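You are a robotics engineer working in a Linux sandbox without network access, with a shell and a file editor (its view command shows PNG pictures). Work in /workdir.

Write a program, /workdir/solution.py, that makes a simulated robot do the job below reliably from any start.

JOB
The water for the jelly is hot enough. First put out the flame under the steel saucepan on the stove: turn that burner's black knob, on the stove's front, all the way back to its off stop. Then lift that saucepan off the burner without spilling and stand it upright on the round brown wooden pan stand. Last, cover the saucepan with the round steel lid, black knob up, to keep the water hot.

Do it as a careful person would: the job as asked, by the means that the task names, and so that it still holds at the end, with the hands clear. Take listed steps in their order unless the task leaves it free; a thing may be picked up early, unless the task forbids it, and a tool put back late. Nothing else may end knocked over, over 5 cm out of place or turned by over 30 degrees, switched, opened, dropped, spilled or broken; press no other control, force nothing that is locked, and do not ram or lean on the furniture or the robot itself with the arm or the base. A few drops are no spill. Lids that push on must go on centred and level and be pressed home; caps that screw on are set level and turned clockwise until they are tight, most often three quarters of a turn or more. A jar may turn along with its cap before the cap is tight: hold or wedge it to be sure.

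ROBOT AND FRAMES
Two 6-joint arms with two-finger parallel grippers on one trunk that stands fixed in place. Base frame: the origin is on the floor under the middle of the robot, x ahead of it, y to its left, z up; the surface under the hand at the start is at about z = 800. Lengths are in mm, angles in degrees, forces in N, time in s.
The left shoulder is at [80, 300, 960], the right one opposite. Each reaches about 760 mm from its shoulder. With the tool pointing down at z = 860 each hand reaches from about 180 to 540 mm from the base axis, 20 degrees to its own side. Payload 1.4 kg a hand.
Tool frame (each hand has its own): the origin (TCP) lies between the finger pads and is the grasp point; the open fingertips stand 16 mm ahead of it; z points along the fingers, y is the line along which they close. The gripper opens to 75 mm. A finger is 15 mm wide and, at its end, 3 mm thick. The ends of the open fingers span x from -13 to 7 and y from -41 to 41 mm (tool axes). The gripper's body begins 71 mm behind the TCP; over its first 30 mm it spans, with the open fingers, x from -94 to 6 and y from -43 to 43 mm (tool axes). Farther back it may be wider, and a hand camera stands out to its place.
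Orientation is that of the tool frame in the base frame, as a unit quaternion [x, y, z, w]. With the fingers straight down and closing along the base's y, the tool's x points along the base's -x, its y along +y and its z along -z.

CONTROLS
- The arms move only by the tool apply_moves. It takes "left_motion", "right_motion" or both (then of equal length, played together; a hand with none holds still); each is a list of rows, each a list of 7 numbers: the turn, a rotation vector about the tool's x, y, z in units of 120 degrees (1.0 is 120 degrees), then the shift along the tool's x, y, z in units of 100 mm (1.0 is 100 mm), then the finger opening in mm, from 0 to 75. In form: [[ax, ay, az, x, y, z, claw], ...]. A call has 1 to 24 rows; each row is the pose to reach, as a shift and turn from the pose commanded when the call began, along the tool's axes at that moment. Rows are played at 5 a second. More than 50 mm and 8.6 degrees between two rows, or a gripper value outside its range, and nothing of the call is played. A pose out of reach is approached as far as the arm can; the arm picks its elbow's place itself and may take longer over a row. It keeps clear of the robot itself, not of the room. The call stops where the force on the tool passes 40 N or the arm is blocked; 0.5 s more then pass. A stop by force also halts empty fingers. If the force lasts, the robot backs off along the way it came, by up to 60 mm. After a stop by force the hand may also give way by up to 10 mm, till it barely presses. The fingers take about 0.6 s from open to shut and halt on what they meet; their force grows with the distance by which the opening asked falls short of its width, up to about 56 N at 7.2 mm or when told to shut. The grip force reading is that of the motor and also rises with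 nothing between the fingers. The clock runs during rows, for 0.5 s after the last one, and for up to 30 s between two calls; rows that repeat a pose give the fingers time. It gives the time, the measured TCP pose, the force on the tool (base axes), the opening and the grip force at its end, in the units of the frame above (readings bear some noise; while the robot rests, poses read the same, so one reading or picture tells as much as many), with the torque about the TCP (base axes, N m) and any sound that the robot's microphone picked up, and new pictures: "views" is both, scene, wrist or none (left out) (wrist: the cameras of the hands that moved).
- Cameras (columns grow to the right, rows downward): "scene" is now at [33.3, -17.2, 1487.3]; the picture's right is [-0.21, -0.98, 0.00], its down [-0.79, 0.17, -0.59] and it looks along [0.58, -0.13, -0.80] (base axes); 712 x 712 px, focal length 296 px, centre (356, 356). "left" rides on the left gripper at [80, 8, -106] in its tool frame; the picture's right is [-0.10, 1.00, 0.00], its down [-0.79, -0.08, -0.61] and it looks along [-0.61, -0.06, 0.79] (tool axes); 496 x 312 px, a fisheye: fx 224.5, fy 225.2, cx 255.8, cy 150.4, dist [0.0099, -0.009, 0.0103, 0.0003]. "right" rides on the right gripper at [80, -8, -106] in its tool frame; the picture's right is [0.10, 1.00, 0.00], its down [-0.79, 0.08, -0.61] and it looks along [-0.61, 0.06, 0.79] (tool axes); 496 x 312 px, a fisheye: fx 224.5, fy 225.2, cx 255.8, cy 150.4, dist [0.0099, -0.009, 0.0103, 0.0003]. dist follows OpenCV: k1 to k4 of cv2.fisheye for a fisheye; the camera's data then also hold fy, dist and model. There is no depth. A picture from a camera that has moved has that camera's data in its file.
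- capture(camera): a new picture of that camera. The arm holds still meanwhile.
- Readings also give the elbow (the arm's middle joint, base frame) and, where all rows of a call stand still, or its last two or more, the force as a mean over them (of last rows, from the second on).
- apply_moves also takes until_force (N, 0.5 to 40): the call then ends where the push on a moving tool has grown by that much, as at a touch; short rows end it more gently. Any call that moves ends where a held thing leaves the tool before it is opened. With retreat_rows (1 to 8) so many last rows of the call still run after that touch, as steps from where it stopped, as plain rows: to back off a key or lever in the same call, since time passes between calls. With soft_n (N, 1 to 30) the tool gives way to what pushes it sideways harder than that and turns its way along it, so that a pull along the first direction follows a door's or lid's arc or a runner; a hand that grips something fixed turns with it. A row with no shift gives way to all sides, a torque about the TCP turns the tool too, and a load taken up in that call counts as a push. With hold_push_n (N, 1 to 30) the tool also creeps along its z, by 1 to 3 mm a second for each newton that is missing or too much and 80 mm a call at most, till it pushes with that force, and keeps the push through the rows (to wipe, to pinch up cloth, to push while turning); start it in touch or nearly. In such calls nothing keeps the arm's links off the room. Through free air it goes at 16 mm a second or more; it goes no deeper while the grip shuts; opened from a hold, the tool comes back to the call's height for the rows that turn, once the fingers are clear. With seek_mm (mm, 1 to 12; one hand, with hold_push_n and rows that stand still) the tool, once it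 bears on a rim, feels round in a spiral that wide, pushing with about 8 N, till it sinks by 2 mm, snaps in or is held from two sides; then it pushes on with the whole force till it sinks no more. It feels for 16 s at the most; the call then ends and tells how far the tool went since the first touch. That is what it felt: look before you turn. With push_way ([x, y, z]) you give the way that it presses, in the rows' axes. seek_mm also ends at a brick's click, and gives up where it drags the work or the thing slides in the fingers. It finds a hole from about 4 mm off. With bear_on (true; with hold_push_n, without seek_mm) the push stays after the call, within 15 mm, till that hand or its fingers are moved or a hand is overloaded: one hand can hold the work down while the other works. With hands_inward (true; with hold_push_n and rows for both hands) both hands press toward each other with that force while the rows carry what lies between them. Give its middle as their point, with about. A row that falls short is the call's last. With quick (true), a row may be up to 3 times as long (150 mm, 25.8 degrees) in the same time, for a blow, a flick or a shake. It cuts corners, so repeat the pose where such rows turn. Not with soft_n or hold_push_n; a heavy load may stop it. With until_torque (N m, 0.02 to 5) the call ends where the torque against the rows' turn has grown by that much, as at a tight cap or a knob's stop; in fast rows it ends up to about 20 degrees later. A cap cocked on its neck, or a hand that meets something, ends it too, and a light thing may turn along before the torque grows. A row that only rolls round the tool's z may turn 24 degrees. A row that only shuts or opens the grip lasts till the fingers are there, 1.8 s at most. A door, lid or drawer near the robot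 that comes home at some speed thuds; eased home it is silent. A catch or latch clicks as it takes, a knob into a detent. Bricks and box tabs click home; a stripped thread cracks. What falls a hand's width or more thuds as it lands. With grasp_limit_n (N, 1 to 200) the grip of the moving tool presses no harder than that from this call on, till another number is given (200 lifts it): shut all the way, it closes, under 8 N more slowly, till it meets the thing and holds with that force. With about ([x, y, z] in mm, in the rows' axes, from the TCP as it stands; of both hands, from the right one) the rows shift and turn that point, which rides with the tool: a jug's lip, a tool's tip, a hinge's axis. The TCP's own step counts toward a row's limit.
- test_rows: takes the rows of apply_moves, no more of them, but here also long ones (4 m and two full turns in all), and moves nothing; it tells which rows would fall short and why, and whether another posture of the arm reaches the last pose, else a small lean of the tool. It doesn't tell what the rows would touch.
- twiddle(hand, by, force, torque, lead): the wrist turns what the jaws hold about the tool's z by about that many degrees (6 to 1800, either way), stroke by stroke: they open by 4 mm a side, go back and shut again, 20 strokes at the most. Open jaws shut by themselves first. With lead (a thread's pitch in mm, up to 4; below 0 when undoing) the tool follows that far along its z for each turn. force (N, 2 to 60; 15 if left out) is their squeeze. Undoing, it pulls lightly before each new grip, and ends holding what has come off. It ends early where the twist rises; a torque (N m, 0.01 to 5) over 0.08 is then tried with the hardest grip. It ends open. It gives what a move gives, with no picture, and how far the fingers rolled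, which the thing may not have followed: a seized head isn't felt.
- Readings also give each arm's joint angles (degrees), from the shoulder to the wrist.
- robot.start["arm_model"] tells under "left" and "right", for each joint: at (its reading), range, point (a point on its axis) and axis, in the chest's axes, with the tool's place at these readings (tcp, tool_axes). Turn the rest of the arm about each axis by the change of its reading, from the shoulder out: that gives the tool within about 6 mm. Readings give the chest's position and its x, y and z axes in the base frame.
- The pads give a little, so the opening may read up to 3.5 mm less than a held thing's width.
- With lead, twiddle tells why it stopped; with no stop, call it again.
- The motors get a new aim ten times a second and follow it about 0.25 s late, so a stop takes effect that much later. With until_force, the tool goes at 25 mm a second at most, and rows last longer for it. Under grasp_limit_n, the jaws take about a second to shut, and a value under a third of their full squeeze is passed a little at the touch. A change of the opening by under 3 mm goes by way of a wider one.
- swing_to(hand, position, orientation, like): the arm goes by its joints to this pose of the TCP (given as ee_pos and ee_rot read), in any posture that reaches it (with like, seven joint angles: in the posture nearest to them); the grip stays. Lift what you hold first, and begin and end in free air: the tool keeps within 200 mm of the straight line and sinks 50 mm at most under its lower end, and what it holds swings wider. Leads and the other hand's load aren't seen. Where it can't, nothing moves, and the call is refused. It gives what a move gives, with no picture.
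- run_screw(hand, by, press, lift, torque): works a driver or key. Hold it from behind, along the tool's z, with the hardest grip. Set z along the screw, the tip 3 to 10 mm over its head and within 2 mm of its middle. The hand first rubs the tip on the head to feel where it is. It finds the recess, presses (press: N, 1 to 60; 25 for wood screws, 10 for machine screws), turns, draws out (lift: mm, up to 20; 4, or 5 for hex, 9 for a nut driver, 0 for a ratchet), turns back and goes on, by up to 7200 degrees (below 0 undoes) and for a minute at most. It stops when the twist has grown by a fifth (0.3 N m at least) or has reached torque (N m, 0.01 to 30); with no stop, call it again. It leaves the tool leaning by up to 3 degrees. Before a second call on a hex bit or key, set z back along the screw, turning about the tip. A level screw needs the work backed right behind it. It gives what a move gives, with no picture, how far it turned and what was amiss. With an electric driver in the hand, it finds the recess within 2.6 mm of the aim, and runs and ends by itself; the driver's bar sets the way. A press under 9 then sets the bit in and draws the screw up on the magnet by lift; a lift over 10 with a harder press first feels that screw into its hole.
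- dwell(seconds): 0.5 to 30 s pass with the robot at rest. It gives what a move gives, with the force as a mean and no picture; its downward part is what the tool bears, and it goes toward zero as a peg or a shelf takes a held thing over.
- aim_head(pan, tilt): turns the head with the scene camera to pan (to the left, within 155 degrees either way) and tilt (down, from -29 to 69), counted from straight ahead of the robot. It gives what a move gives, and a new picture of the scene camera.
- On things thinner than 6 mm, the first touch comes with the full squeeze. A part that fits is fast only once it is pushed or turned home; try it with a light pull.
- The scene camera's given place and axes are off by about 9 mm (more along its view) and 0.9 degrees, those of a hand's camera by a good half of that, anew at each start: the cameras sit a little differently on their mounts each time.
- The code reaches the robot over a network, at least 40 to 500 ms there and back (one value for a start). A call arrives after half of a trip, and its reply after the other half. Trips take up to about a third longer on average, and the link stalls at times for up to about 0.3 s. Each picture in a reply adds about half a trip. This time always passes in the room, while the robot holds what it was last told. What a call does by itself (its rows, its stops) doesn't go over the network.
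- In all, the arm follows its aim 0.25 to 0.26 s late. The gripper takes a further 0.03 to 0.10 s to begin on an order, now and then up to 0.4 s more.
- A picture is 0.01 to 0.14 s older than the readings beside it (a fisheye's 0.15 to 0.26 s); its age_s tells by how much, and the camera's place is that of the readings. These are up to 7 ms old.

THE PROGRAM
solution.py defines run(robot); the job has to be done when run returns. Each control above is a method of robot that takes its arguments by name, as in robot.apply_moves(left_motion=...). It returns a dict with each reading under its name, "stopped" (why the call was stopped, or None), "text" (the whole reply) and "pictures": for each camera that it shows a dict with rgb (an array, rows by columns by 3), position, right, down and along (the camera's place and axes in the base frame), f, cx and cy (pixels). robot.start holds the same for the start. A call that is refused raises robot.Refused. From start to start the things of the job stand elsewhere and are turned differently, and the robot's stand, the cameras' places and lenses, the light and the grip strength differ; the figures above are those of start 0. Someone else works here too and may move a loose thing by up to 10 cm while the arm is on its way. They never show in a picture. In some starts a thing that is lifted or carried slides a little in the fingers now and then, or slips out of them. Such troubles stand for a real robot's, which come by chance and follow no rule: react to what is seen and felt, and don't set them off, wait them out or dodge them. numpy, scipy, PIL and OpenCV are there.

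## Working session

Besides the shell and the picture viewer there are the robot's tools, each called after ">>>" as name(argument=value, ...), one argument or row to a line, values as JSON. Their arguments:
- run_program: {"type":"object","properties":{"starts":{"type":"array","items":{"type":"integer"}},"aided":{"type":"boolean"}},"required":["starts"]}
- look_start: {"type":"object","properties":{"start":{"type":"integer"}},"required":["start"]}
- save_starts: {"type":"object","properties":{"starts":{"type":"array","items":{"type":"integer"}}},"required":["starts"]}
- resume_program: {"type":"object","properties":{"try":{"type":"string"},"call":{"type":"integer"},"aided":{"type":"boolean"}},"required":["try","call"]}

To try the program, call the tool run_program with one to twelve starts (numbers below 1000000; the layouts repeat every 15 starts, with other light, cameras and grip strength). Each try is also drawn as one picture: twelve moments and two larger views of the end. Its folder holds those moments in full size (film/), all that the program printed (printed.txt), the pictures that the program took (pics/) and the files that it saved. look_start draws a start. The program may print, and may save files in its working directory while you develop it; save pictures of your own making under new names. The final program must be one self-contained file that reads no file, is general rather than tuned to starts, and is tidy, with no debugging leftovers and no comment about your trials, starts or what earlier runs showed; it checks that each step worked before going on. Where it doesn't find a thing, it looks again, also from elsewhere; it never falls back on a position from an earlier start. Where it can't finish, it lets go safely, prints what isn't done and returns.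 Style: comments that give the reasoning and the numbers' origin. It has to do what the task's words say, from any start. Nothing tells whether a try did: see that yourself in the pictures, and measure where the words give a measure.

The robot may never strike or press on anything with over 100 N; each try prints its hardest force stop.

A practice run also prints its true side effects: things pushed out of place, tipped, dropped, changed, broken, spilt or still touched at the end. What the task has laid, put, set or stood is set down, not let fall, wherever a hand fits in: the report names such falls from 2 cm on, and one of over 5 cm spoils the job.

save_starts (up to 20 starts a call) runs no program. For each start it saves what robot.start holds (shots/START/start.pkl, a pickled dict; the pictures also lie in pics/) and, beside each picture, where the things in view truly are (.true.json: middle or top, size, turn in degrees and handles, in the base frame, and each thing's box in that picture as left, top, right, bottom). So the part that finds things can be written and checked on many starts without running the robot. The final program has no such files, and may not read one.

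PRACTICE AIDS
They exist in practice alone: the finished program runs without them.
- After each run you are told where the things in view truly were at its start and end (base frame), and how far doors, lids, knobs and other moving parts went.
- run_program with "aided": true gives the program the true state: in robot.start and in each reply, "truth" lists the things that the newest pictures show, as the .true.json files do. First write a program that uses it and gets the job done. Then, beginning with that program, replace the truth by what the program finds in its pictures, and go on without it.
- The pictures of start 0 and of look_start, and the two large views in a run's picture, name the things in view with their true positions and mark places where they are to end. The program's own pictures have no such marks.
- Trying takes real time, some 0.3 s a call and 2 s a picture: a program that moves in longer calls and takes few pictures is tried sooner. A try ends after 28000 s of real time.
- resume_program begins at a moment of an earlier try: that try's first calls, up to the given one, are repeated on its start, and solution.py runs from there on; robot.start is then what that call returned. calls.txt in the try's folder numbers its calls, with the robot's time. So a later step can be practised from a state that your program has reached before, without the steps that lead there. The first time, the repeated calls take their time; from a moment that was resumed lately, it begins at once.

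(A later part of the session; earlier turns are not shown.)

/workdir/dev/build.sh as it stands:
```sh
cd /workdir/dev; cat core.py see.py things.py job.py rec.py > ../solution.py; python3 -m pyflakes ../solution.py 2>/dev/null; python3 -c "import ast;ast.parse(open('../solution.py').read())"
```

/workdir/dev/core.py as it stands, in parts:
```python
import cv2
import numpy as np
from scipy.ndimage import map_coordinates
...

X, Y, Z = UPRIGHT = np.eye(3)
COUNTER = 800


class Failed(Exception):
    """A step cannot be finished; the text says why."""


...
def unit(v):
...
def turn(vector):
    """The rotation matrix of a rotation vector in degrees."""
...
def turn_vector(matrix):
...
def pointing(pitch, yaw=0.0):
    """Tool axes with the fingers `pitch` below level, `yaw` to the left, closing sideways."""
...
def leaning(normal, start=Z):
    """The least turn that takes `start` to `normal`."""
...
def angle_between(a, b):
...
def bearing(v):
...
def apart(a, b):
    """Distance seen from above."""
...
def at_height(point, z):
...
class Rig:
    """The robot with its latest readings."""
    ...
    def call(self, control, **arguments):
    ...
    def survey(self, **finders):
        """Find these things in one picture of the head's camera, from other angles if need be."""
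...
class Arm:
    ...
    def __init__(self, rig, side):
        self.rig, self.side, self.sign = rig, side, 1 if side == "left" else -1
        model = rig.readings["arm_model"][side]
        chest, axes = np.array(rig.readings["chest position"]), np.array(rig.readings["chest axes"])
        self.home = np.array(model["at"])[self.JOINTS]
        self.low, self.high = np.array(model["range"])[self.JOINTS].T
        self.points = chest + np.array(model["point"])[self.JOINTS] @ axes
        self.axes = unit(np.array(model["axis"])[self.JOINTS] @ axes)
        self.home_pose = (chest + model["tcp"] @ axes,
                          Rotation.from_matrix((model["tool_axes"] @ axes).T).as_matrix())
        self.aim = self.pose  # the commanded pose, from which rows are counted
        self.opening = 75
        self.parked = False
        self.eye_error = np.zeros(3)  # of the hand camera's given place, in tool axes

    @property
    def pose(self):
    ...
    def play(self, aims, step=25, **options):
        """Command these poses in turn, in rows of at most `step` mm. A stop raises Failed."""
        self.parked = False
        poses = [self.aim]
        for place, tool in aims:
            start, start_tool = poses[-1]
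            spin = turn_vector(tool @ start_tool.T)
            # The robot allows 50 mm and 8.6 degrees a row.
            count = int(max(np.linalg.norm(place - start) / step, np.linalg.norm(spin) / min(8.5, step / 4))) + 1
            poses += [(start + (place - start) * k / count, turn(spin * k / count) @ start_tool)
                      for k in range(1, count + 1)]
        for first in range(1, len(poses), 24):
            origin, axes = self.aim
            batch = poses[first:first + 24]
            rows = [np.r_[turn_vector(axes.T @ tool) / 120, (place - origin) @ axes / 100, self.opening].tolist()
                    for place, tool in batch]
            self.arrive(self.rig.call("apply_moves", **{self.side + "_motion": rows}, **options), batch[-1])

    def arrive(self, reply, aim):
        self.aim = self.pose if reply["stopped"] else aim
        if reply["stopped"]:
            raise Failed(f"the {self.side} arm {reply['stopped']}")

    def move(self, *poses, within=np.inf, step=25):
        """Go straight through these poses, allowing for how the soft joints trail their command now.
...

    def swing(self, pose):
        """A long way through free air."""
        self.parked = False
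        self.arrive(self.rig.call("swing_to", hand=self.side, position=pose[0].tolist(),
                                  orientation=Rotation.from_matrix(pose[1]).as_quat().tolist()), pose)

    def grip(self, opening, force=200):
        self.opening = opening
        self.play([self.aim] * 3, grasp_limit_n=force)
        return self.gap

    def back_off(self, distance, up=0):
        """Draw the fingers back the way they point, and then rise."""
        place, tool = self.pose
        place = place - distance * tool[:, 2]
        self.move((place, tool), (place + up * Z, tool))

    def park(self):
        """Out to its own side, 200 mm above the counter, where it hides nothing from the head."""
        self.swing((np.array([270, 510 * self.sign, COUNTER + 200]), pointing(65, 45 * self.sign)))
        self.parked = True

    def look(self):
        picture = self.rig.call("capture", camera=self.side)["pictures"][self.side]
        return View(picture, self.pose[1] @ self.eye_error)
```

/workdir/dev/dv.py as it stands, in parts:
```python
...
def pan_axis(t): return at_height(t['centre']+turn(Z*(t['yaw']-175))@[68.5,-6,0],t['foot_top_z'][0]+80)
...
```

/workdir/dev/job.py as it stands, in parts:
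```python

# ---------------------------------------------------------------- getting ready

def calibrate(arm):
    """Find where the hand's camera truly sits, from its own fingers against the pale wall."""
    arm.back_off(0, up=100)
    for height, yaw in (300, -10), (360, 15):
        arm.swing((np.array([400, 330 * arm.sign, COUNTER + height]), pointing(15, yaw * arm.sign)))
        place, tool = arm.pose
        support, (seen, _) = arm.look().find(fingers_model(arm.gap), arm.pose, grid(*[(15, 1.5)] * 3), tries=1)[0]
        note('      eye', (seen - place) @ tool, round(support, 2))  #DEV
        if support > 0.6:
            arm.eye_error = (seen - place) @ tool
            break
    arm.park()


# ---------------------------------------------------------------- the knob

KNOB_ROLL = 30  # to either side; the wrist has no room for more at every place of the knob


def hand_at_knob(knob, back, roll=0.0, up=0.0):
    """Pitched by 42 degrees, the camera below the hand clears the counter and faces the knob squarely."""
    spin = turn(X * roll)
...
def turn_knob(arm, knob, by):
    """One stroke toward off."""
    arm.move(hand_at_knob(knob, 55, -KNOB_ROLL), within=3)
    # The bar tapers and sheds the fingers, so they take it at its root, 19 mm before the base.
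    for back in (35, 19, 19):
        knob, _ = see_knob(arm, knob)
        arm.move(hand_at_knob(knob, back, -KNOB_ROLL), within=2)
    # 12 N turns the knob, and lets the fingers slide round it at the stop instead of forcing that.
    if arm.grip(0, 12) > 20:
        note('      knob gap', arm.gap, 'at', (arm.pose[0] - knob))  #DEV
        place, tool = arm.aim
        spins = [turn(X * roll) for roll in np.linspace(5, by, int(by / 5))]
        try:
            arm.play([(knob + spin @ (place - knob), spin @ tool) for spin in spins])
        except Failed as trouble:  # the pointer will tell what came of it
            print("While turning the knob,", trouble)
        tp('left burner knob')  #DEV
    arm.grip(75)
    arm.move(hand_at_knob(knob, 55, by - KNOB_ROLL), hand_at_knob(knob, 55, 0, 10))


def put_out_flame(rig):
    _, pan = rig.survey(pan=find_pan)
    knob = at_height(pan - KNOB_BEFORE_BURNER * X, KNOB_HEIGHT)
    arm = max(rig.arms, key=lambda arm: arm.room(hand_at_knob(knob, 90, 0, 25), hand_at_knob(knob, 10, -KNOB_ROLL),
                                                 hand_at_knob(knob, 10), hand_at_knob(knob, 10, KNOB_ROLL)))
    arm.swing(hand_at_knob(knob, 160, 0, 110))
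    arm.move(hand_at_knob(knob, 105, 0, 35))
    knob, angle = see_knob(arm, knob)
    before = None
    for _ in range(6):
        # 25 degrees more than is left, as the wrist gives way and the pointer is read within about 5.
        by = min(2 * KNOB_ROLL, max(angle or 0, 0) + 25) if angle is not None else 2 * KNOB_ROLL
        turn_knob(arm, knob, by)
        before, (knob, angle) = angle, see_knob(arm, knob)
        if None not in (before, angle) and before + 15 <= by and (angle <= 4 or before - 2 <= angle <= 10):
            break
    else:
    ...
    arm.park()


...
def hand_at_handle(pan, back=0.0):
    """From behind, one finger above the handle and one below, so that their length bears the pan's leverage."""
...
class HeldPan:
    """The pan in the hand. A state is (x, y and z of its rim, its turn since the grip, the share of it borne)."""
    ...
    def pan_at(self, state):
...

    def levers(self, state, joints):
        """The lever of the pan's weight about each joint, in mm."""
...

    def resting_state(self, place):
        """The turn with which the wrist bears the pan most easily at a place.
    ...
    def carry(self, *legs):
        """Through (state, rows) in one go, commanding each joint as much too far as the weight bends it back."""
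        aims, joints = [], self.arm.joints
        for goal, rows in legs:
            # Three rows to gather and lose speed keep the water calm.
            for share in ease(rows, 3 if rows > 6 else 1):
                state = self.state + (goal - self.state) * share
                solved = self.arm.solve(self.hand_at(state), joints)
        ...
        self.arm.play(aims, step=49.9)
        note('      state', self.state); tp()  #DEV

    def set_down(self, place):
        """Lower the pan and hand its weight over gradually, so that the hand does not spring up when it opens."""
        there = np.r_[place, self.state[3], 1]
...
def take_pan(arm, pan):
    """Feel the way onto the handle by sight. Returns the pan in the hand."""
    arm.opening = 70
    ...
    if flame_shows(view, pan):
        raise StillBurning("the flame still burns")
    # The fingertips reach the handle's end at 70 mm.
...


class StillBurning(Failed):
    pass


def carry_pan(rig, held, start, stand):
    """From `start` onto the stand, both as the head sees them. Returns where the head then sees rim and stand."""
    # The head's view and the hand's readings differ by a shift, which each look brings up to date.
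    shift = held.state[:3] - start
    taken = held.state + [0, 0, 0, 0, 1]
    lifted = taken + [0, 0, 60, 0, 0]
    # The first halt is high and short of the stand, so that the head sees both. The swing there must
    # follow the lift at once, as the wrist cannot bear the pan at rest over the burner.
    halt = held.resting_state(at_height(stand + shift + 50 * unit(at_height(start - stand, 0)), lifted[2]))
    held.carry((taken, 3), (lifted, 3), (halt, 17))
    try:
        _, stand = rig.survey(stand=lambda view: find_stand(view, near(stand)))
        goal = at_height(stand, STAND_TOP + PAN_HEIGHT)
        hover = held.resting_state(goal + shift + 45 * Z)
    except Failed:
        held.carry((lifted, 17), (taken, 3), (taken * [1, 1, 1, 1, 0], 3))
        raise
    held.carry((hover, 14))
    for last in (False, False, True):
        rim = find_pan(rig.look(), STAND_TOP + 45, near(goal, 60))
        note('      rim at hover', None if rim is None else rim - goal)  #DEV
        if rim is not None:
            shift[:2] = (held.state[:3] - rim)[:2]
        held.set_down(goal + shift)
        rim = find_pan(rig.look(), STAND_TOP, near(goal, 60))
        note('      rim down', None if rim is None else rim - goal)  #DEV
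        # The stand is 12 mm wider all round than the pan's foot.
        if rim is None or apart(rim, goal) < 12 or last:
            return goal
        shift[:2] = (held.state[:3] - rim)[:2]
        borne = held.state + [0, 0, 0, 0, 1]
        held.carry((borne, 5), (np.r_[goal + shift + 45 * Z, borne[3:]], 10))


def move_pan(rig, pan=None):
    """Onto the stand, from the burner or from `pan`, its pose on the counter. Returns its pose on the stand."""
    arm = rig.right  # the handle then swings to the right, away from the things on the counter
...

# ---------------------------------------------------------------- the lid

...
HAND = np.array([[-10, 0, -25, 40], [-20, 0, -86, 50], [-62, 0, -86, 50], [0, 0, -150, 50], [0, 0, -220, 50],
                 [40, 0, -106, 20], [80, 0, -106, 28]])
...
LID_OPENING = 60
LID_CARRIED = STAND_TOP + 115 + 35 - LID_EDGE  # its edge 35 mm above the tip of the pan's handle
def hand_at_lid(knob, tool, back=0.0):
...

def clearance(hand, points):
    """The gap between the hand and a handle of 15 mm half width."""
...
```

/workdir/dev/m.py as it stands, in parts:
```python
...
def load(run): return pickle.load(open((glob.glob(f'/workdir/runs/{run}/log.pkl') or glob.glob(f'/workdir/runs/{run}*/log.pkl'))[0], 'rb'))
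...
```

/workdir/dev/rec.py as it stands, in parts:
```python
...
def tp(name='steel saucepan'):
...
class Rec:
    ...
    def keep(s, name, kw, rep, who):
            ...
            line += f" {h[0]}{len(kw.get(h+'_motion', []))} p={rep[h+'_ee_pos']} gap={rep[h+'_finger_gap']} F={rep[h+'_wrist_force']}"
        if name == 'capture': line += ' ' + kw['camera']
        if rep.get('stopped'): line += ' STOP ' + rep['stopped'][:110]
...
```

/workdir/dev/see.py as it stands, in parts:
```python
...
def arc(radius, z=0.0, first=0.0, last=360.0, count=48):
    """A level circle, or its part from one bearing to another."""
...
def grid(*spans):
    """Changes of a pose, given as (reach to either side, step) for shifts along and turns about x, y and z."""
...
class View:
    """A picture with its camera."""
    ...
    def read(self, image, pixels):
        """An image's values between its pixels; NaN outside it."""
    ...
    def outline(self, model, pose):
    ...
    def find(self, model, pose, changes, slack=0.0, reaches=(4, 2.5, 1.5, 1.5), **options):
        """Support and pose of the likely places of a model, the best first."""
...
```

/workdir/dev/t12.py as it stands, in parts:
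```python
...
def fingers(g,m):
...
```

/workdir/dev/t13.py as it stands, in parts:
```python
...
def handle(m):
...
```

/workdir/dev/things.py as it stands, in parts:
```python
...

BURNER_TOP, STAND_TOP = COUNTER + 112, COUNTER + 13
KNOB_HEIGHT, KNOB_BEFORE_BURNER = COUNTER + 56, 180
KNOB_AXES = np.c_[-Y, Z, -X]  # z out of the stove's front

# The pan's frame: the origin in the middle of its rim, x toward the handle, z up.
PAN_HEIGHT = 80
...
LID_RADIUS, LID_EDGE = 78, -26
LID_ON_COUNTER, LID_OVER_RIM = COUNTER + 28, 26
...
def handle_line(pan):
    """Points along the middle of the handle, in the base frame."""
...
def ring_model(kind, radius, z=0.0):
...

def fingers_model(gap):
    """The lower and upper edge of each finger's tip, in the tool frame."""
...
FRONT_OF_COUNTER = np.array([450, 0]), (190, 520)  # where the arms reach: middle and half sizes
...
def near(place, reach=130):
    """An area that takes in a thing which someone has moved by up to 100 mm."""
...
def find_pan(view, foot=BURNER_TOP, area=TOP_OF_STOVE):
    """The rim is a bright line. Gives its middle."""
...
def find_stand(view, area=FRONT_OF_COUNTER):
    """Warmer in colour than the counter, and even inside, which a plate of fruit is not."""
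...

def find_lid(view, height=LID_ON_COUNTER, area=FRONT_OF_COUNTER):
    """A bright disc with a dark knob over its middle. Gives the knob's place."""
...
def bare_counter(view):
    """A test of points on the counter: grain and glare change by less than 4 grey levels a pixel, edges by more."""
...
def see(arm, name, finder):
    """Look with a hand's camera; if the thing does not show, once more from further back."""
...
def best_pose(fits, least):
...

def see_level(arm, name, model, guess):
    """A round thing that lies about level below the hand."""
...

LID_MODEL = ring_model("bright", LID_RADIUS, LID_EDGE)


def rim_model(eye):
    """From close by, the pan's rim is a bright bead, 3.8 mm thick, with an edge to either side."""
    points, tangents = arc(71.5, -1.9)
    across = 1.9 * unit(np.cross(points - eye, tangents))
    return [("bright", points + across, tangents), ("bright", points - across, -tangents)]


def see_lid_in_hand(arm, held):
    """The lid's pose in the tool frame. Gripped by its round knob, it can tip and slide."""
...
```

```bash
cd /workdir/dev; cp core.py core_v1.py; cp job.py job_v1.py; cp things.py things_v1.py; python3 - <<'E'
s=open('core.py').read()
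s=s.replace('''X, Y, Z = UPRIGHT = np.eye(3)
COUNTER = 800
''','''X, Y, Z = UPRIGHT = np.eye(3)
COUNTER = 800
# A swing may sink by 50 mm; from this height it still clears the pan's handle on the stand.
SWING_HEIGHT = COUNTER + 205
''')
s=s.replace('''        self.opening = 75
        self.parked = False
''','''        self.opening = 75
        self.trail = []  # the commanded poses of each call since the fingers last moved
        self.parked = False
''')
a=s.index('        for first in range(1, len(poses), 24):'); b=s.index('    def arrive(')
s=s[:a]+'''        for first in range(0, len(poses) - 1, 24):
            origin, axes = self.aim
            batch = poses[first:first + 25]
            rows = [np.r_[turn_vector(axes.T @ tool) / 120, (place - origin) @ axes / 100, self.opening].tolist()
                    for place, tool in batch[1:]]
            reply = self.rig.call("apply_moves", **{self.side + "_motion": rows}, **options)
            self.arrive(reply, batch[-1])
            self.trail.append(batch)
        return reply

'''+s[b:]
a=s.index('    def swing(self, pose):')
s=s[:a]+'''    def swing(self, pose):
        """A long way through free air: up, across by the joints, and down to the pose."""
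        (place, tool), height = self.pose, max(pose[0][2], SWING_HEIGHT)
        if place[2] < SWING_HEIGHT - 15:
            self.move((at_height(place, SWING_HEIGHT), tool))
        above = at_height(pose[0], height), pose[1]
        self.parked = False
        self.arrive(self.rig.call("swing_to", hand=self.side, position=above[0].tolist(),
                                  orientation=Rotation.from_matrix(above[1]).as_quat().tolist()), above)
        if height > pose[0][2]:
            self.play([pose])

    def grip(self, opening, force=200):
        self.opening, self.trail = opening, []
        self.play([self.aim] * 3, grasp_limit_n=force)
        return self.gap

    def back_off(self, distance):
        """Draw the fingers back the way they point."""
        place, tool = self.pose
        self.move((place - distance * tool[:, 2], tool))

    def park(self):
        """Out to its own side, where it hides nothing from the head."""
        self.swing((np.array([270, 510 * self.sign, SWING_HEIGHT]), pointing(65, 45 * self.sign)))
        self.parked = True

    def put_back(self):
        """Return what the fingers hold, call by call along the way it came."""
        if self.opening == 0 and self.gap > 8:
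            for batch in self.trail[::-1]:
                self.play(batch[::-1], step=49.9)

    def withdraw(self):
        """Leave off after a mishap. Each part is tried, even if the one before it is stopped."""
        for part in self.put_back, lambda: self.grip(70), lambda: self.back_off(90), self.park:
            try:
                part()
            except (Failed, self.rig.robot.Refused) as trouble:
                print("While withdrawing,", trouble)

    def look(self):
        """A picture from the hand. It comes with a still row, as the arm settles on after a move."""
        reply = self.play([self.aim], views="wrist")
        return View(reply["pictures"][self.side], self.pose[1] @ self.eye_error)
'''
open('core.py','w').write(s)

s=open('things.py').read()
a=s.index('def see_level(')
s=s[:a]+'''def level_fits(view, model, guess, changes):
    """Fits of a round thing. It may tip, but not spin, which would let its points slide along the outline."""
    return view.find(model, guess, changes, slack=(6, 6, 0), reaches=(12, 8, 5, 3, 2, 1.5), distance=10)


def see_level(arm, name, model, guess, reach=16):
    """A round thing that lies about level below the hand, within `reach` mm of the guess."""
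    changes = grid((reach, reach / 12), (reach, reach / 12), (reach / 2, reach / 8))
    return see(arm, name, lambda view: best_pose(level_fits(view, model, guess, changes), 0.58))[1]


def see_lid_in_hand(arm, held):
    """The lid's pose in the tool frame. Gripped by its round knob, it can tip and slide."""
    view = arm.look()
    if arm.gap < 8:
        raise Failed("the lid has slipped out of the fingers")
    place, tool = arm.pose
    guess = place + tool @ held[0], tool @ held[1]
    lid = best_pose(level_fits(view, LID_MODEL, guess, grid((8, 4), (8, 4), (12, 4), (28, 4), (28, 4))), 0.5)
    return held if lid is None else ((lid[0] - place) @ tool, tool.T @ lid[1])
'''
s=s.replace('''def fingers_model(gap):''','''LID_MODEL = ring_model("bright", LID_RADIUS, LID_EDGE)


def rim_model(eye):
    """From close by, the pan's rim is a bright bead, 3.8 mm thick, with an edge to either side."""
    points, tangents = arc(71.5, -1.9)
    across = 1.9 * unit(np.cross(points - eye, tangents))
    return [("bright", points + across, tangents), ("bright", points - across, -tangents)]


def fingers_model(gap):''')
s=s.replace('''def find_lid(view,''','''def stand_shows(view, stand):
    """Whether the stand's near edge, which the pan does not hide, is still at this place."""
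    def near_edge(eye):
        return [("brown", *arc(73, 0, bearing(eye) - 70, bearing(eye) + 70, 24))]

    support, (place, _) = view.find(near_edge, (stand, UPRIGHT), grid((4, 2), (4, 2)), reaches=(1.5,), tries=1)[0]
    note('      stand shows', round(support, 2), place - stand)  #DEV
    return support > 0.4 and np.linalg.norm(place - stand) < 10


def find_lid(view,''')
s=s.replace('''BURNER_TOP, STAND_TOP = COUNTER + 112, COUNTER + 13
KNOB_HEIGHT, KNOB_BEFORE_BURNER = COUNTER + 56, 180
''','''BURNER_TOP, STAND_TOP = COUNTER + 112, COUNTER + 13
STOVE_TOP, STOVE_BEFORE_BURNER = COUNTER + 80, 170
KNOB_HEIGHT, KNOB_BEFORE_BURNER = COUNTER + 56, 180
''')
open('things.py','w').write(s)

s=open('job.py').read()
s=s.replace('''    arm.back_off(0, up=100)
''','')
s=s.replace('arm.grip(0, 12) > 20','arm.grip(0, 12) > 12')
s=s.replace('''def put_out_flame(rig):
    _, pan = rig.survey(pan=find_pan)
    knob = at_height(pan - KNOB_BEFORE_BURNER * X, KNOB_HEIGHT)
''','''def put_out_flame(rig, known):
    """Turn the knob before the pan's burner to its off stop."""
    _, known.burner = rig.survey(pan=find_pan)
    knob = at_height(known.burner - KNOB_BEFORE_BURNER * X, KNOB_HEIGHT)
''')
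s=s.replace('''# ---------------------------------------------------------------- getting ready
''','''# ---------------------------------------------------------------- getting ready

class Known:
    """What the steps have found out and hand on. Places are as the head sees them."""
    burner = None  # the pan's rim on the burner
    stand = None  # the stand, which the pan later hides
    heading = 180  # of the pan's handle, which at first points to the cook
    rim = None  # the pan's rim on the stand

''')
a=s.index('class StillBurning'); b=s.index('# ---------------------------------------------------------------- the lid')
s=s[:a]+'''class StillBurning(Failed):
    pass


def lower_pan(rig, held, goal, shift):
    """From the halt until the head sees the rim at `goal`. `shift` leads from the head's view to the hand's."""
    for _ in range(3):
        held.carry((held.resting_state(goal + shift + 45 * Z), 14))
        view = rig.look()
        rim = find_pan(view, STAND_TOP + 45, near(goal, 60))
        note('      rim at hover', None if rim is None else rim - goal)  #DEV
        if rim is not None:
            shift[:2] = (held.state[:3] - rim)[:2]
        held.set_down(goal + shift)
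        view = rig.look()
        rim = find_pan(view, STAND_TOP, near(goal, 60))
        note('      rim down', None if rim is None else rim - goal)  #DEV
        # The stand is 12 mm wider all round than the pan's foot.
        if rim is None or apart(rim, goal) < 12:
            break
        shift[:2] = (held.state[:3] - rim)[:2]
    return view


def carry_pan(rig, known, held, start):
    """From `start`, its rim as the head saw it, onto the stand."""
    shift = held.state[:3] - start
    height = BURNER_TOP + PAN_HEIGHT + shift[2] + 60
    for attempt in range(3):
        # The first halt is high and short of the stand, so that the head sees both. The swing there must
        # follow the lift at once, as the wrist cannot bear the pan at rest over the burner.
        short = known.stand + 50 * unit(at_height(known.burner - known.stand, 0))
        halt = held.resting_state(at_height(short + shift, height))
        held.carry((held.state + [0, 0, 60, 0, 0], 3), (halt, 17))
        _, stand = rig.survey(stand=lambda view: find_stand(view, near(known.stand)))
        stayed, known.stand = attempt > 0 and apart(stand, known.stand) < 8, stand
        view = lower_pan(rig, held, at_height(stand, STAND_TOP + PAN_HEIGHT), shift)
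        if stand_shows(view, stand) or stayed:
            return
    raise Failed("the stand does not stay under the pan")


def locate_pan(view, known):
    """On the burner, or where an earlier attempt has left it."""
    rim = find_pan(view)
    if rim is None and known.stand is not None:
        rim = find_pan(view, STAND_TOP, FRONT_OF_COUNTER)
    return rim


def move_pan(rig, known):
    """Stand the pan in the middle of its stand."""
    arm = rig.right  # the handle then swings to the right, away from the things on the counter
    view, rim = rig.survey(pan=lambda view: locate_pan(view, known))
    pan = rim, turn(Z * known.heading)
    if rim[2] > BURNER_TOP:
        view, known.stand = rig.survey(stand=find_stand)
        plan = HeldPan(arm, pan, hand_at_handle(pan))
        pan_to_be = plan.pan_at(plan.resting_state(at_height(known.stand, STAND_TOP + PAN_HEIGHT)))
        lid = find_lid(view)
        if lid is not None and plan_cover(rig, known, lid, pan_to_be).rating < 0:
            lay_lid_aside(rig, known, view, lid, pan, pan_to_be)
    held = take_pan(arm, pan)
    try:
        carry_pan(rig, known, held, rim)
    finally:
        known.heading = bearing(-arm.pose[1][:, 2]) if arm.gap < 8 else known.heading
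    known.heading = bearing(-arm.pose[1][:, 2])
    arm.grip(70)
    tp()  #DEV
    arm.back_off(90)
    arm.park()
    _, known.rim = rig.survey(pan=lambda view: find_pan(view, STAND_TOP, near(known.stand)))
    note('      rim at end', known.rim - known.stand); tp(); tp('wooden pan stand')  #DEV
    if apart(known.rim, known.stand) > 20:
        raise Failed("the pan does not stand in the middle of its stand")


'''+s[b:]
s=s.replace('''        """Through (state, rows) in one go, commanding each joint as much too far as the weight bends it back."""
        aims, joints = [], self.arm.joints
        for goal, rows in legs:
''','''        """Through (state, rows) in one go, commanding each joint as much too far as the weight bends it back."""
        aims, joints = [], self.arm.joints
        if self.state[4] == 0:  # first take up the weight
            legs = (np.r_[self.state[:4], 1], 3), *[(np.r_[goal[:4], 1], rows) for goal, rows in legs]
        for goal, rows in legs:
''')
s=s.replace('''        note('      state', self.state); tp()  #DEV
''','''        note('      state', self.state); tp()  #DEV
        if self.arm.gap < 8:
            raise Failed("the pan has slipped out of the fingers")
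''')
a=s.index('def clearance(')
s=s[:a]+'''def obstacles(known, pan):
    """Points 15 mm inside what the hand must keep off: the pan's handle and rim, and the stove's front edge."""
    stove = at_height(known.burner - (STOVE_BEFORE_BURNER - 15) * X, STOVE_TOP - 15)
    return np.r_[handle_line(pan), pan[0] + arc(60, -15, count=16)[0], stove + np.outer(range(-500, 131, 30), Y)]


def clearance(hand, points):
    balls = hand[0] + HAND[:, :3] @ hand[1].T
    return (np.linalg.norm(balls[:, None] - points, axis=2) - HAND[:, 3:]).min() - 15


# Over 0, the rating says that the hand keeps 10 mm off all obstacles and that no joint is at its end.
Plan = namedtuple("Plan", "rating arm tool tool_there")


def plan_hand(rig, points, way, way_there):
    """The arm and its tool axes for the two ends of the lid's way (the knob's places from the lowest up).

    The pitch is the same at both ends, so that the lid stays level.
    """
    def rate(arm, pitch, yaw, way):
        outward = unit(at_height(way[0] - arm.points[0], 0))
        tool = pointing(pitch, bearing(outward) + yaw)
        poses = [hand_at_lid(way[0], tool, back) for back in (100, 50)] + [hand_at_lid(knob, tool) for knob in way]
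        gap = min(clearance(pose, points) for pose in poses)
        # 25 mm further out, as the head's places are that uncertain.
        room = arm.room(*[(place + 25 * outward, tool) for place, _ in poses[2:]])
        return (min(room, gap - 10, 20) if room >= 0 else -100) - abs(yaw) / 10, tool

    plans = []
    for arm in rig.arms:
        for pitch in range(40, 76, 5):
            ratings, tools = zip(*[max((rate(arm, pitch, yaw, end) for yaw in (0, -20, 20)), key=lambda rated: rated[0])
                                   for end in (way, way_there)])
            # The steeper the hand, the further the camera below it stays from the counter.
            plans.append(Plan(min(ratings) + min(0, pitch - 55) / 2, arm, *tools))
    plan = max(plans, key=lambda plan: plan.rating)
    note('      plan', round(plan[0]), plan[1].side, [(round(angle_between(t[:, 2], Z) - 90), round(bearing(t[:, 2]))) for t in plan[2:]])  #DEV
    return plan


def way_up(known, lid, pan):
    """The knob's way to carrying height: flat out from under the stove's knobs, then low from under the handle."""
    if lid[2] > pan[0][2]:
        return [lid, at_height(lid, LID_CARRIED)]
    # The knobs stand out by 25 mm from their base, and 25 more are for the head's errors.
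    deepest = known.burner[0] - KNOB_BEFORE_BURNER - 50 - LID_RADIUS
    free = np.array([min(lid[0], deepest), lid[1], lid[2]])
    places = free + grid((150, 10), (150, 10))[:, :3]
    to_handle = np.linalg.norm((places[:, None] - handle_line(pan))[..., :2], axis=2).min(axis=1)
    to_pan = np.linalg.norm((places - pan[0])[:, :2], axis=1)
    clear = (places[:, 0] <= deepest) & (to_handle > LID_RADIUS + 50) & (to_pan > LID_RADIUS + 95)
    out = min(places[clear], key=lambda place: apart(place, free), default=free)
    return [lid, free + 4 * Z, free + 30 * Z, out + 30 * Z, at_height(out, LID_CARRIED)]


def plan_cover(rig, known, lid, pan):
    way_there = [pan[0] + LID_OVER_RIM * Z, at_height(pan[0], LID_CARRIED)]
    return plan_hand(rig, obstacles(known, pan), way_up(known, lid, pan), way_there)


def grip_lid(arm, lid, tool):
    """Close on the knob of a lid that the hand has just seen. Returns the lid's pose in the tool frame."""
    if np.linalg.norm(hand_at_lid(lid[0], tool)[0] - arm.pose[0]) > 3:
        arm.move(hand_at_lid(lid[0], tool), within=2)
    if not 24 < arm.grip(0, 30) < 34:  # the head is 30 mm wide
        raise Failed("the fingers have missed the lid's knob")
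    place, tool = arm.pose
    return (lid[0] - place) @ tool, tool.T @ lid[1]


def lift_lid(arm, way, tool):
    """Take the lid by sight and lift it along its way. Returns its pose as it lay, and in the tool frame."""
    arm.opening = LID_OPENING
    arm.swing(hand_at_lid(way[0] + 15 * Z, tool, 100))
    lid = see_level(arm, "lid", LID_MODEL, (way[0], UPRIGHT), reach=48)
    for back in (45, 15, 0):
        arm.move(hand_at_lid(lid[0], tool, back), within=2)
        lid = see_level(arm, "lid", LID_MODEL, lid)
    note('      lid in tool', (lid[0] - arm.pose[0]) @ arm.pose[1], lid[1][:, 2] * 57); tp('saucepan lid')  #DEV
    held = grip_lid(arm, lid, tool)
    arm.move(*[hand_at_lid(knob + lid[0] - way[0], tool) for knob in way[1:]])
    return lid, see_lid_in_hand(arm, held)


def lay_lid(arm, held, seat, tool):
    """From above onto `seat`, a pose for the lid, however it has come to sit in the fingers."""
    for up in (35, 10, 0):
        if up > 0:
            held = see_lid_in_hand(arm, held)
            note('      held', held[0], angle_between(held[1][:, 2], tool.T @ Z)); tp('saucepan lid')  #DEV
        level = leaning(seat[1][:, 2], tool @ held[1][:, 2]) @ tool
        arm.move((seat[0] + up * Z - level @ held[0], level), within=3 if up > 10 else 1.5, step=12)
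    tp('saucepan lid')  #DEV
    arm.grip(LID_OPENING)
    tp('saucepan lid')  #DEV


def lay_lid_aside(rig, known, view, lid, pan, pan_to_be):
    """Lay the lid on the nearest bare spot from which the hand can later take it to the pan, if there is one."""
    bare = bare_counter(view)
    disc = np.concatenate([arc(radius)[0] for radius in range(10, LID_RADIUS + 16, 5)])
    # Midway between the counter's front edge and the stove's knobs.
    spots = [np.array([known.burner[0] - 350, y, LID_ON_COUNTER]) for y in range(-500, 501, 20)]
    way = way_up(known, lid, pan)
    for spot in sorted(spots, key=lambda spot: apart(spot, lid)):
        if apart(spot, pan_to_be[0]) < 200 or not bare(at_height(spot, COUNTER) + disc).all():
            continue
        way_there = way_up(known, spot, pan)
        rating, arm, tool, tool_there = plan_hand(rig, obstacles(known, pan), way, way_there)
        if rating > 0 and plan_cover(rig, known, spot, pan_to_be).rating > 5:
            note('      aside', spot)  #DEV
            seen, held = lift_lid(arm, way, tool)
            shift = seen[0] - lid
            arm.move(*[hand_at_lid(knob + shift, tool_there) for knob in way_there[:2:-1]])
            lay_lid(arm, held, (spot + shift, UPRIGHT), tool_there)
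            arm.back_off(60)
            arm.park()
            return


def see_seat(arm, rim, tool):
    """The lid will hide the pan from the hand, so the empty hand first goes to see where the lid belongs."""
    arm.opening = LID_OPENING
    arm.swing(hand_at_lid(rim + (LID_OVER_RIM + 30) * Z, tool, 80))
    seen = see_level(arm, "pan's rim", rim_model, (rim, UPRIGHT), reach=48)
    for up in (35, 10):
        arm.move(hand_at_lid(seen[0] + (LID_OVER_RIM + up) * Z, tool), within=3)
        seen = see_level(arm, "pan's rim", rim_model, seen)
        note('      seat', seen[0], seen[1][:, 2] * 57)  #DEV
    return seen[0] + LID_OVER_RIM * seen[1][:, 2], seen[1]


def cover_pan(rig, known):
    """Lay the lid on the pan, flat and in the middle."""
    def on_pan(view):
        return find_lid(view, known.rim[2] + LID_OVER_RIM, near(known.rim, 70))

    view = rig.look()
    askew = on_pan(view)
    if askew is not None:  # from an earlier attempt; it hides the rim
        pan = known.rim, turn(Z * known.heading)
        lay_lid_aside(rig, known, view, askew, pan, pan)
    _, rim, lid = rig.survey(pan=lambda view: find_pan(view, STAND_TOP, near(known.rim)), lid=find_lid)
    if apart(rim, known.stand) > 25:
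        raise OffTheStand("the pan is no longer on its stand")
    pan = rim, turn(Z * known.heading)
    _, arm, tool, tool_there = plan_cover(rig, known, lid, pan)
    seat = see_seat(arm, rim, tool_there)
    _, held = lift_lid(arm, way_up(known, lid, pan), tool)
    moved = find_pan(rig.look(), STAND_TOP, near(rim))
    note('      pan meanwhile', None if moved is None else moved - rim)  #DEV
    if moved is not None and apart(moved, rim) > 12:
        raise Failed("the pan has been moved")
    arm.move(hand_at_lid(seat[0] + (LID_CARRIED - LID_OVER_RIM - rim[2]) * Z, tool_there))
    for last in (False, False, True):
        lay_lid(arm, held, seat, tool_there)
        lid = see_level(arm, "lid", LID_MODEL, seat)
        note('      laid', lid[0] - seat[0], angle_between(lid[1][:, 2], seat[1][:, 2]))  #DEV
        # From about 5 mm off the middle, the lid's skirt rides on the rim.
        if apart(lid[0], seat[0]) < 4 or last:
            break
        held = grip_lid(arm, lid, tool_there)
        arm.move(hand_at_lid(lid[0] + 35 * Z, tool_there))
    arm.back_off(60)
    arm.park()
    _, lid = rig.survey(lid=on_pan)
    note('      lid at end', lid - rim); tp('saucepan lid'); tp()  #DEV
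    if apart(lid, rim) > 15:
        raise Failed("the lid does not lie in the middle of the pan")


# ---------------------------------------------------------------- the job

STEPS = {put_out_flame: "putting out the flame", move_pan: "standing the pan on its stand",
         cover_pan: "covering the pan"}


def run(robot):
    rig, known = Rig(robot), Known()
    steps, mishaps = [get_ready, *STEPS], 0
    step = 0
    while step < len(steps):
        try:
            steps[step](rig, known)
            step += 1
        except (Failed, robot.Refused) as trouble:
            print("Mishap:", trouble)
            note('MISHAP', trouble)  #DEV
            for arm in rig.arms:
                if not arm.parked:
                    arm.withdraw()
            step = steps.index(getattr(trouble, "back_to", steps[step]))
            mishaps += 1
            if mishaps == 6:
                print("Not done:", "; ".join(STEPS[left] for left in steps[max(step, 1):]))
                return
    print("Done: the flame is out, and the pan stands covered on its stand.")
'''
s=s.replace('''class StillBurning(Failed):
    pass


''','')
s=s.replace('raise StillBurning("the flame still burns")','raise Failed("the flame still burns", back_to=put_out_flame)')
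s=s.replace('raise OffTheStand("the pan is no longer on its stand")','raise Failed("the pan is no longer on its stand", back_to=move_pan)')
s=s.replace('''step = steps.index(getattr(trouble, "back_to", steps[step]))''','''step = steps.index(getattr(trouble, "back_to", None) or steps[step])''')
s=s.replace('''    arm.park()


# ---------------------------------------------------------------- the knob
''','''    arm.park()


def get_ready(rig, known):
    for arm in rig.arms:
        calibrate(arm)


# ---------------------------------------------------------------- the knob
''')
open('job.py','w').write(s)
s=open('core.py').read()
s=s.replace('''    """A step cannot be finished; the text says why."""
''','''    """A step cannot be finished. The text says why; `back_to` names an earlier step that has to be done again."""

    def __init__(self, text, back_to=None):
        super().__init__(text)
        self.back_to = back_to
''').replace('import cv2\n','from collections import namedtuple\n\nimport cv2\n',1)
open('core.py','w').write(s)
E
sh build.sh; cat > t21.py <<'E'
exec(open('dv.py').read()); exec(open('job.py').read())
import json
TRUTH={}; note=lambda *a:print(*a,end=' ')
class R0:
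    def __init__(s,st): s.start=st
for n in range(15):
    st=pickle.load(open(f'../shots/{n}/start.pkl','rb')); rig=Rig(R0(st)); t0=time.time()
    T={t['name']:t for f in ('scene','left','right') for t in json.load(open(f'../shots/{n}/pics/000_{f}.true.json'))['things']}
    lid=at_height(T['saucepan lid']['centre'],828); S=at_height(T['wooden pan stand']['centre'],893); pan=pan_axis(T['steel saucepan']),turn(Z*177.3)
    k=Known(); k.burner=pan[0]; print(n,end=' ')
    note=lambda *a:None
    plan=HeldPan(rig.right,pan,hand_at_handle(pan)); tobe=plan.pan_at(plan.resting_state(S))
    note=lambda *a:print(*[str(x).strip() for x in a],end=' ')
    plan_cover(rig,k,lid,tobe); w=way_up(k,lid,tobe); print((w[1]-lid)[:2],(w[3]-lid)[:2],f'{time.time()-t0:.1f}s')
E
python3 t21.py 2>&1 | cut -c1-200
```

```text
0 plan 16 right [(50, 18), (50, 54)] [0. 0.] [0. 0.] 0.6s
1 plan 18 right [(55, 37), (55, 45)] [0. 0.] [0. 0.] 0.6s
2 plan 20 left [(55, -50), (55, -10)] [0. 0.] [0. 0.] 0.6s
3 plan -38 left [(60, -5), (60, 7)] [-6.5  0. ] [-36.5 -90. ] 0.7s
4 plan 20 right [(55, 3), (55, 40)] [0. 0.] [  0. -10.] 0.7s
5 plan -27 right [(40, 12), (40, 46)] [0. 0.] [-100.   30.] 0.6s
6 plan 11 right [(45, 25), (45, 58)] [0. 0.] [0. 0.] 0.7s
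7 plan -46 left [(55, -20), (55, -11)] [0. 0.] [ -20. -100.] 0.7s
8 plan 18 right [(55, 40), (55, 52)] [0. 0.] [ 10. -10.] 0.7s
9 plan -9 left [(40, -20), (40, -14)] [0. 0.] [-90.   0.] 0.6s
10 plan 14 right [(50, 25), (50, 60)] [-12.5   0. ] [-12.5   0. ] 0.6s
11 plan 17 left [(55, -30), (55, -14)] [0. 0.] [-20. -30.] 0.7s
12 plan 20 right [(55, 17), (55, 53)] [-9.5  0. ] [-9.5  0. ] 0.6s
13 plan 17 left [(55, -29), (55, -15)] [0. 0.] [-20. -30.] 0.7s
14 plan 18 right [(55, 3), (55, 46)] [0. 0.] [0. 0.] 0.7s
```

```bash
cd /workdir/dev; python3 - <<'E'
s=open('core.py').read()
s=s.replace('''            self.arrive(reply, batch[-1])
            self.trail.append(batch)
''','''            reached = np.argmin([np.linalg.norm(place - self.pose[0]) for place, _ in batch])
            self.trail.append(batch[:reached + 1] if reply["stopped"] else batch)
            self.arrive(reply, batch[-1])
''')
s=s.replace('''                self.play(batch[::-1], step=49.9)''','''                self.play(batch[-2::-1] or batch, step=49.9)''')
open('core.py','w').write(s)
s=open('job.py').read()
s=s.replace('''            legs = (np.r_[self.state[:4], 1], 3), *[(np.r_[goal[:4], 1], rows) for goal, rows in legs]
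''','''            legs = (self.raised(0), 3), *legs
''')
s=s.replace('''    def levers(self, state, joints):''','''    def raised(self, by):
        return np.r_[self.state[:3] + by * Z, self.state[3], 1]

    def levers(self, state, joints):''')
s=s.replace('held.carry((held.state + [0, 0, 60, 0, 0], 3), (halt, 17))','held.carry((held.raised(60), 3), (halt, 17))')
s=s.replace('''    heading = 180  # of the pan's handle, which at first points to the cook
''','''    heading = None  # of the pan's handle, as the hand last held it
''')
s=s.replace('''    pan = rim, turn(Z * known.heading)
    if rim[2] > BURNER_TOP:
''','''    on_burner = rim[2] > BURNER_TOP
    pan = rim, turn(Z * (180 if on_burner else known.heading))  # on the stove the handle points to the cook
    if on_burner:
''')
s=s.replace('''        known.heading = bearing(-arm.pose[1][:, 2]) if arm.gap < 8 else known.heading
    known.heading = bearing(-arm.pose[1][:, 2])
''','''        known.heading = bearing(-arm.pose[1][:, 2])
''')
s=s.replace('if rim is None and known.stand is not None:','if rim is None and known.heading is not None:')
s=s.replace('''    return [lid, free + 4 * Z, free + 30 * Z, out + 30 * Z, at_height(out, LID_CARRIED)]''','''    # While the pan is on the stove, only flat things lie in the way.
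    top = LID_CARRIED if pan[0][2] < BURNER_TOP else LID_ON_COUNTER + 70
    return [lid, free + 4 * Z, free + 30 * Z, out + 30 * Z, at_height(out, top)]''')
s=s.replace('''    askew = on_pan(view)
''','''    askew = on_pan(view) if find_lid(view) is None else None
''')
open('job.py','w').write(s)
s=open('rec.py').read()
s=s.replace("""        if name == 'capture': line += ' ' + kw['camera']""","""        if rep.get('pictures'): line += ' PIC'""")
open('rec.py','w').write(s)
E
sh build.sh
```

```text
(no output)
```

>>> run_program(
  starts=[0,7,3],
  aided=true,
)

```text
start 0: the program ran to its end; ended at 231 s after 139 calls; force stops 0; side effects: none; picture: runs/015_start0/film.png
truly, at the start (base frame, mm): left burner knob middle [579.0, -97.0, 856.0], turned to 90.0 degrees (shut 0.0, open 140.0); steel saucepan middle [697.0, -94.0, 970.0], turned 175.0 degrees; wooden pan stand middle [392.0, 156.0, 807.0], turned 94.0 degrees; saucepan lid middle [444.0, -174.0, 816.0], turned -114.0 degrees; blue measuring spoon middle [444.0, -364.0, 808.0], turned 7.0 degrees; right burner knob middle [579.0, -452.0, 856.0], turned to 0.0 degrees (shut 0.0, open 140.0); banana slice middle [596.0, 418.0, 818.0], turned -41.0 degrees; banana slice middle [592.0, 463.0, 818.0], turned -84.0 degrees; banana slice middle [593.0, 461.0, 809.0], turned -76.0 degrees; spoilt banana slice middle [634.0, 390.0, 809.0], turned 96.0 degrees; round cake mould middle [645.0, 215.0, 829.0], turned -90.0 degrees; banana slice middle [627.0, 443.0, 816.0], turned -34.0 degrees; banana slice middle [623.0, 445.0, 808.0], turned -27.0 degrees; mango cube middle [654.0, 413.0, 825.0], turned -153.0 degrees; banana slice middle [602.0, 497.0, 818.0], turned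 30.0 degrees; mango cube middle [658.0, 440.0, 826.0], turned 87.0 degrees
truly, at the end (base frame, mm): left burner knob middle [579.0, -97.0, 856.0], turned to 0.1 degrees (shut 0.0, open 140.0); steel saucepan middle [377.0, 87.0, 871.0], turned -94.0 degrees; wooden pan stand middle [392.0, 156.0, 806.0], turned 94.0 degrees; saucepan lid middle [385.0, 157.0, 907.0], turned -82.0 degrees; blue measuring spoon middle [444.0, -364.0, 808.0], turned 7.0 degrees; right burner knob middle [579.0, -452.0, 856.0], turned to 0.0 degrees (shut 0.0, open 140.0); tea towel middle [448.0, -788.0, 803.0], its own corners [[281.0, -674.0, 801.0], [283.0, -679.0, 803.0], [290.0, -678.0, 804.0], [294.0, -678.0, 806.0]], 26% lying open; banana slice middle [592.0, 463.0, 818.0], turned -84.0 degrees; banana slice middle [602.0, 497.0, 818.0], turned 30.0 degrees; banana slice middle [593.0, 461.0, 809.0], turned -76.0 degrees; banana slice middle [596.0, 418.0, 818.0], turned -41.0 degrees; banana slice middle [596.0, 419.0, 809.0], turned -35.0 degrees; black grape middle [587.0, 670.0, 812.0], turned -111.0 degrees; green grape middle [599.0, 648.0, 812.0], turned 82.0 degrees; green grape middle [582.0, 693.0, 812.0], turned -24.0 degrees; banana slice middle [627.0, 443.0, 816.0], turned -34.0 degrees
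truly, parts that move: left burner knob turns from 0 (shut) to 140 (open) degrees: 90 at the start, -0 to 90 on the way, 0.1 at the end; right burner knob turns from 0 (shut) to 140 (open) degrees: 0 at the start, 0 to 0 on the way, 0 at the end
Mishap: the right hand does not see the lid
Done: the flame is out, and the pan stands covered on its stand.

start 7: the program ran to its end; ended at 236 s after 169 calls; force stops 0; side effects: none; picture: runs/015_start7/film.png
truly, at the start (base frame, mm): left burner knob middle [579.0, 3.0, 856.0], turned to 90.0 degrees (shut 0.0, open 140.0); steel saucepan middle [697.0, 6.0, 970.0], turned 175.0 degrees; wooden pan stand middle [409.0, 231.0, 807.0], turned 106.0 degrees; saucepan lid middle [422.0, -4.0, 816.0], turned 133.0 degrees; blue measuring spoon middle [444.0, -154.0, 808.0], turned 7.0 degrees; right burner knob middle [579.0, -352.0, 856.0], turned to 0.0 degrees (shut 0.0, open 140.0); round cake mould middle [645.0, 315.0, 829.0], turned -90.0 degrees; banana slice middle [596.0, 518.0, 818.0], turned -41.0 degrees; banana slice middle [596.0, 519.0, 809.0], turned -35.0 degrees; banana slice middle [592.0, 563.0, 818.0], turned -84.0 degrees; banana slice middle [593.0, 561.0, 809.0], turned -76.0 degrees; banana slice middle [627.0, 543.0, 816.0], turned -34.0 degrees; banana slice middle [623.0, 545.0, 808.0], turned -27.0 degrees; mango cube middle [658.0, 540.0, 826.0], turned 87.0 degrees; drip tray middle [757.0, -351.0, 884.0], turned -90.0 degrees; burner head middle [757.0, -351.0, 884.0], turned -90.0 degrees
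truly, at the end (base frame, mm): left burner knob middle [579.0, 3.0, 856.0], turned to 0.0 degrees (shut 0.0, open 140.0); steel saucepan middle [402.0, 167.0, 871.0], turned -87.0 degrees; wooden pan stand middle [409.0, 231.0, 806.0], turned 107.0 degrees; saucepan lid middle [399.0, 234.0, 907.0], turned 159.0 degrees; tea towel middle [448.0, -688.0, 803.0], its own corners [[281.0, -574.0, 801.0], [283.0, -579.0, 803.0], [290.0, -578.0, 804.0], [294.0, -578.0, 806.0]], 26% lying open; right burner knob middle [579.0, -352.0, 856.0], turned to 0.0 degrees (shut 0.0, open 140.0); banana slice middle [596.0, 518.0, 818.0], turned -41.0 degrees; banana slice middle [592.0, 563.0, 818.0], turned -84.0 degrees; banana slice middle [596.0, 519.0, 809.0], turned -35.0 degrees; banana slice middle [593.0, 561.0, 809.0], turned -76.0 degrees; banana slice middle [602.0, 597.0, 818.0], turned 30.0 degrees; banana slice middle [602.0, 597.0, 809.0], turned 21.0 degrees; banana slice middle [627.0, 543.0, 816.0], turned -34.0 degrees; spoilt banana slice middle [634.0, 490.0, 809.0], turned 96.0 degrees; mango cube middle [654.0, 513.0, 825.0], turned -153.0 degrees; kiwi slice middle [643.0, 592.0, 813.0], turned 170.0 degrees
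truly, parts that move: left burner knob turns from 0 (shut) to 140 (open) degrees: 90 at the start, -0 to 90.5 on the way, 0 at the end; right burner knob turns from 0 (shut) to 140 (open) degrees: 0 at the start, 0 to 0 on the way, 0 at the end; right crockery cupboard door turns from 0 (shut) to 108 (open) degrees: 0 at the start, 0 to 0 on the way, 0 at the end
Mishap: the lid is not to be seen
Mishap: the pan is not to be seen
Mishap: the pan is not to be seen
Mishap: the pan is not to be seen
Mishap: the pan is not to be seen
Mishap: the pan is not to be seen
Not done: covering the pan

start 3: the program ran to its end; ended at 408 s after 215 calls; force stops 0; side effects: spilled 15 ml or g; left support was pushed out of place; something was spilt; picture: runs/015_start3/film.png
truly, at the start (base frame, mm): left burner knob middle [579.0, 53.0, 856.0], turned to 90.0 degrees (shut 0.0, open 140.0); steel saucepan middle [697.0, 56.0, 970.0], turned 175.0 degrees; wooden pan stand middle [418.0, 345.0, 807.0], turned -20.0 degrees; saucepan lid middle [464.0, 108.0, 816.0], turned 175.0 degrees; blue measuring spoon middle [444.0, -144.0, 808.0], turned 7.0 degrees; right burner knob middle [579.0, -302.0, 856.0], turned to 0.0 degrees (shut 0.0, open 140.0); round cake mould middle [645.0, 365.0, 829.0], turned -90.0 degrees; banana slice middle [596.0, 568.0, 818.0], turned -41.0 degrees; tea towel middle [448.0, -638.0, 803.0], its own corners [[281.0, -524.0, 801.0], [283.0, -529.0, 803.0], [290.0, -528.0, 804.0], [294.0, -528.0, 806.0]], 26% lying open; banana slice middle [596.0, 569.0, 809.0], turned -35.0 degrees; spoilt banana slice middle [634.0, 540.0, 809.0], turned 96.0 degrees; drip tray middle [757.0, -301.0, 884.0], turned -90.0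 degrees; burner head middle [757.0, -301.0, 884.0], turned -90.0 degrees; pan support middle [757.0, -301.0, 901.0], turned -90.0 degrees; mango cube middle [654.0, 563.0, 825.0], turned -153.0 degrees; mango cube middle [654.0, 561.0, 812.0], turned -151.0 degrees
truly, at the end (base frame, mm): left burner knob middle [579.0, 53.0, 856.0], turned to -0.0 degrees (shut 0.0, open 140.0); steel saucepan middle [695.0, 130.0, 949.0], turned -157.0 degrees; wooden pan stand middle [418.0, 346.0, 807.0], turned -20.0 degrees; saucepan lid middle [464.0, 108.0, 816.0], turned 175.0 degrees; tea towel middle [448.0, -638.0, 803.0], its own corners [[281.0, -524.0, 801.0], [283.0, -529.0, 803.0], [290.0, -528.0, 804.0], [294.0, -528.0, 806.0]], 26% lying open; banana slice middle [596.0, 568.0, 818.0], turned -41.0 degrees; banana slice middle [596.0, 569.0, 809.0], turned -35.0 degrees; banana slice middle [592.0, 613.0, 818.0], turned -84.0 degrees; banana slice middle [593.0, 611.0, 809.0], turned -76.0 degrees; right burner knob middle [579.0, -302.0, 856.0], turned to 0.0 degrees (shut 0.0, open 140.0); banana slice middle [602.0, 647.0, 818.0], turned 30.0 degrees; banana slice middle [627.0, 593.0, 816.0], turned -34.0 degrees; spoilt banana slice middle [634.0, 540.0, 809.0], turned 96.0 degrees; mango cube middle [654.0, 563.0, 825.0], turned -153.0 degrees; mango cube middle [654.0, 561.0, 812.0], turned -151.0 degrees; mango cube middle [658.0, 590.0, 826.0], turned 87.0 degrees
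truly, parts that move: left burner knob turns from 0 (shut) to 140 (open) degrees: 90 at the start, -0 to 90.3 on the way, -0 at the end; right burner knob turns from 0 (shut) to 140 (open) degrees: 0 at the start, 0 to 0 on the way, 0 at the end
Mishap: the stand is not to be seen
Mishap: the stand is not to be seen
Mishap: the stand is not to be seen
Mishap: the right arm stopped in row 24 (right hand): the arm was blocked; the commanded pose is now the measured one
While withdrawing, the right arm stopped in row 3 (right hand): the arm was blocked; the commanded pose is now the measured one
Mishap: the stand is not to be seen
Mishap: the stand is not to be seen
Not done: standing the pan on its stand; covering the pan
```

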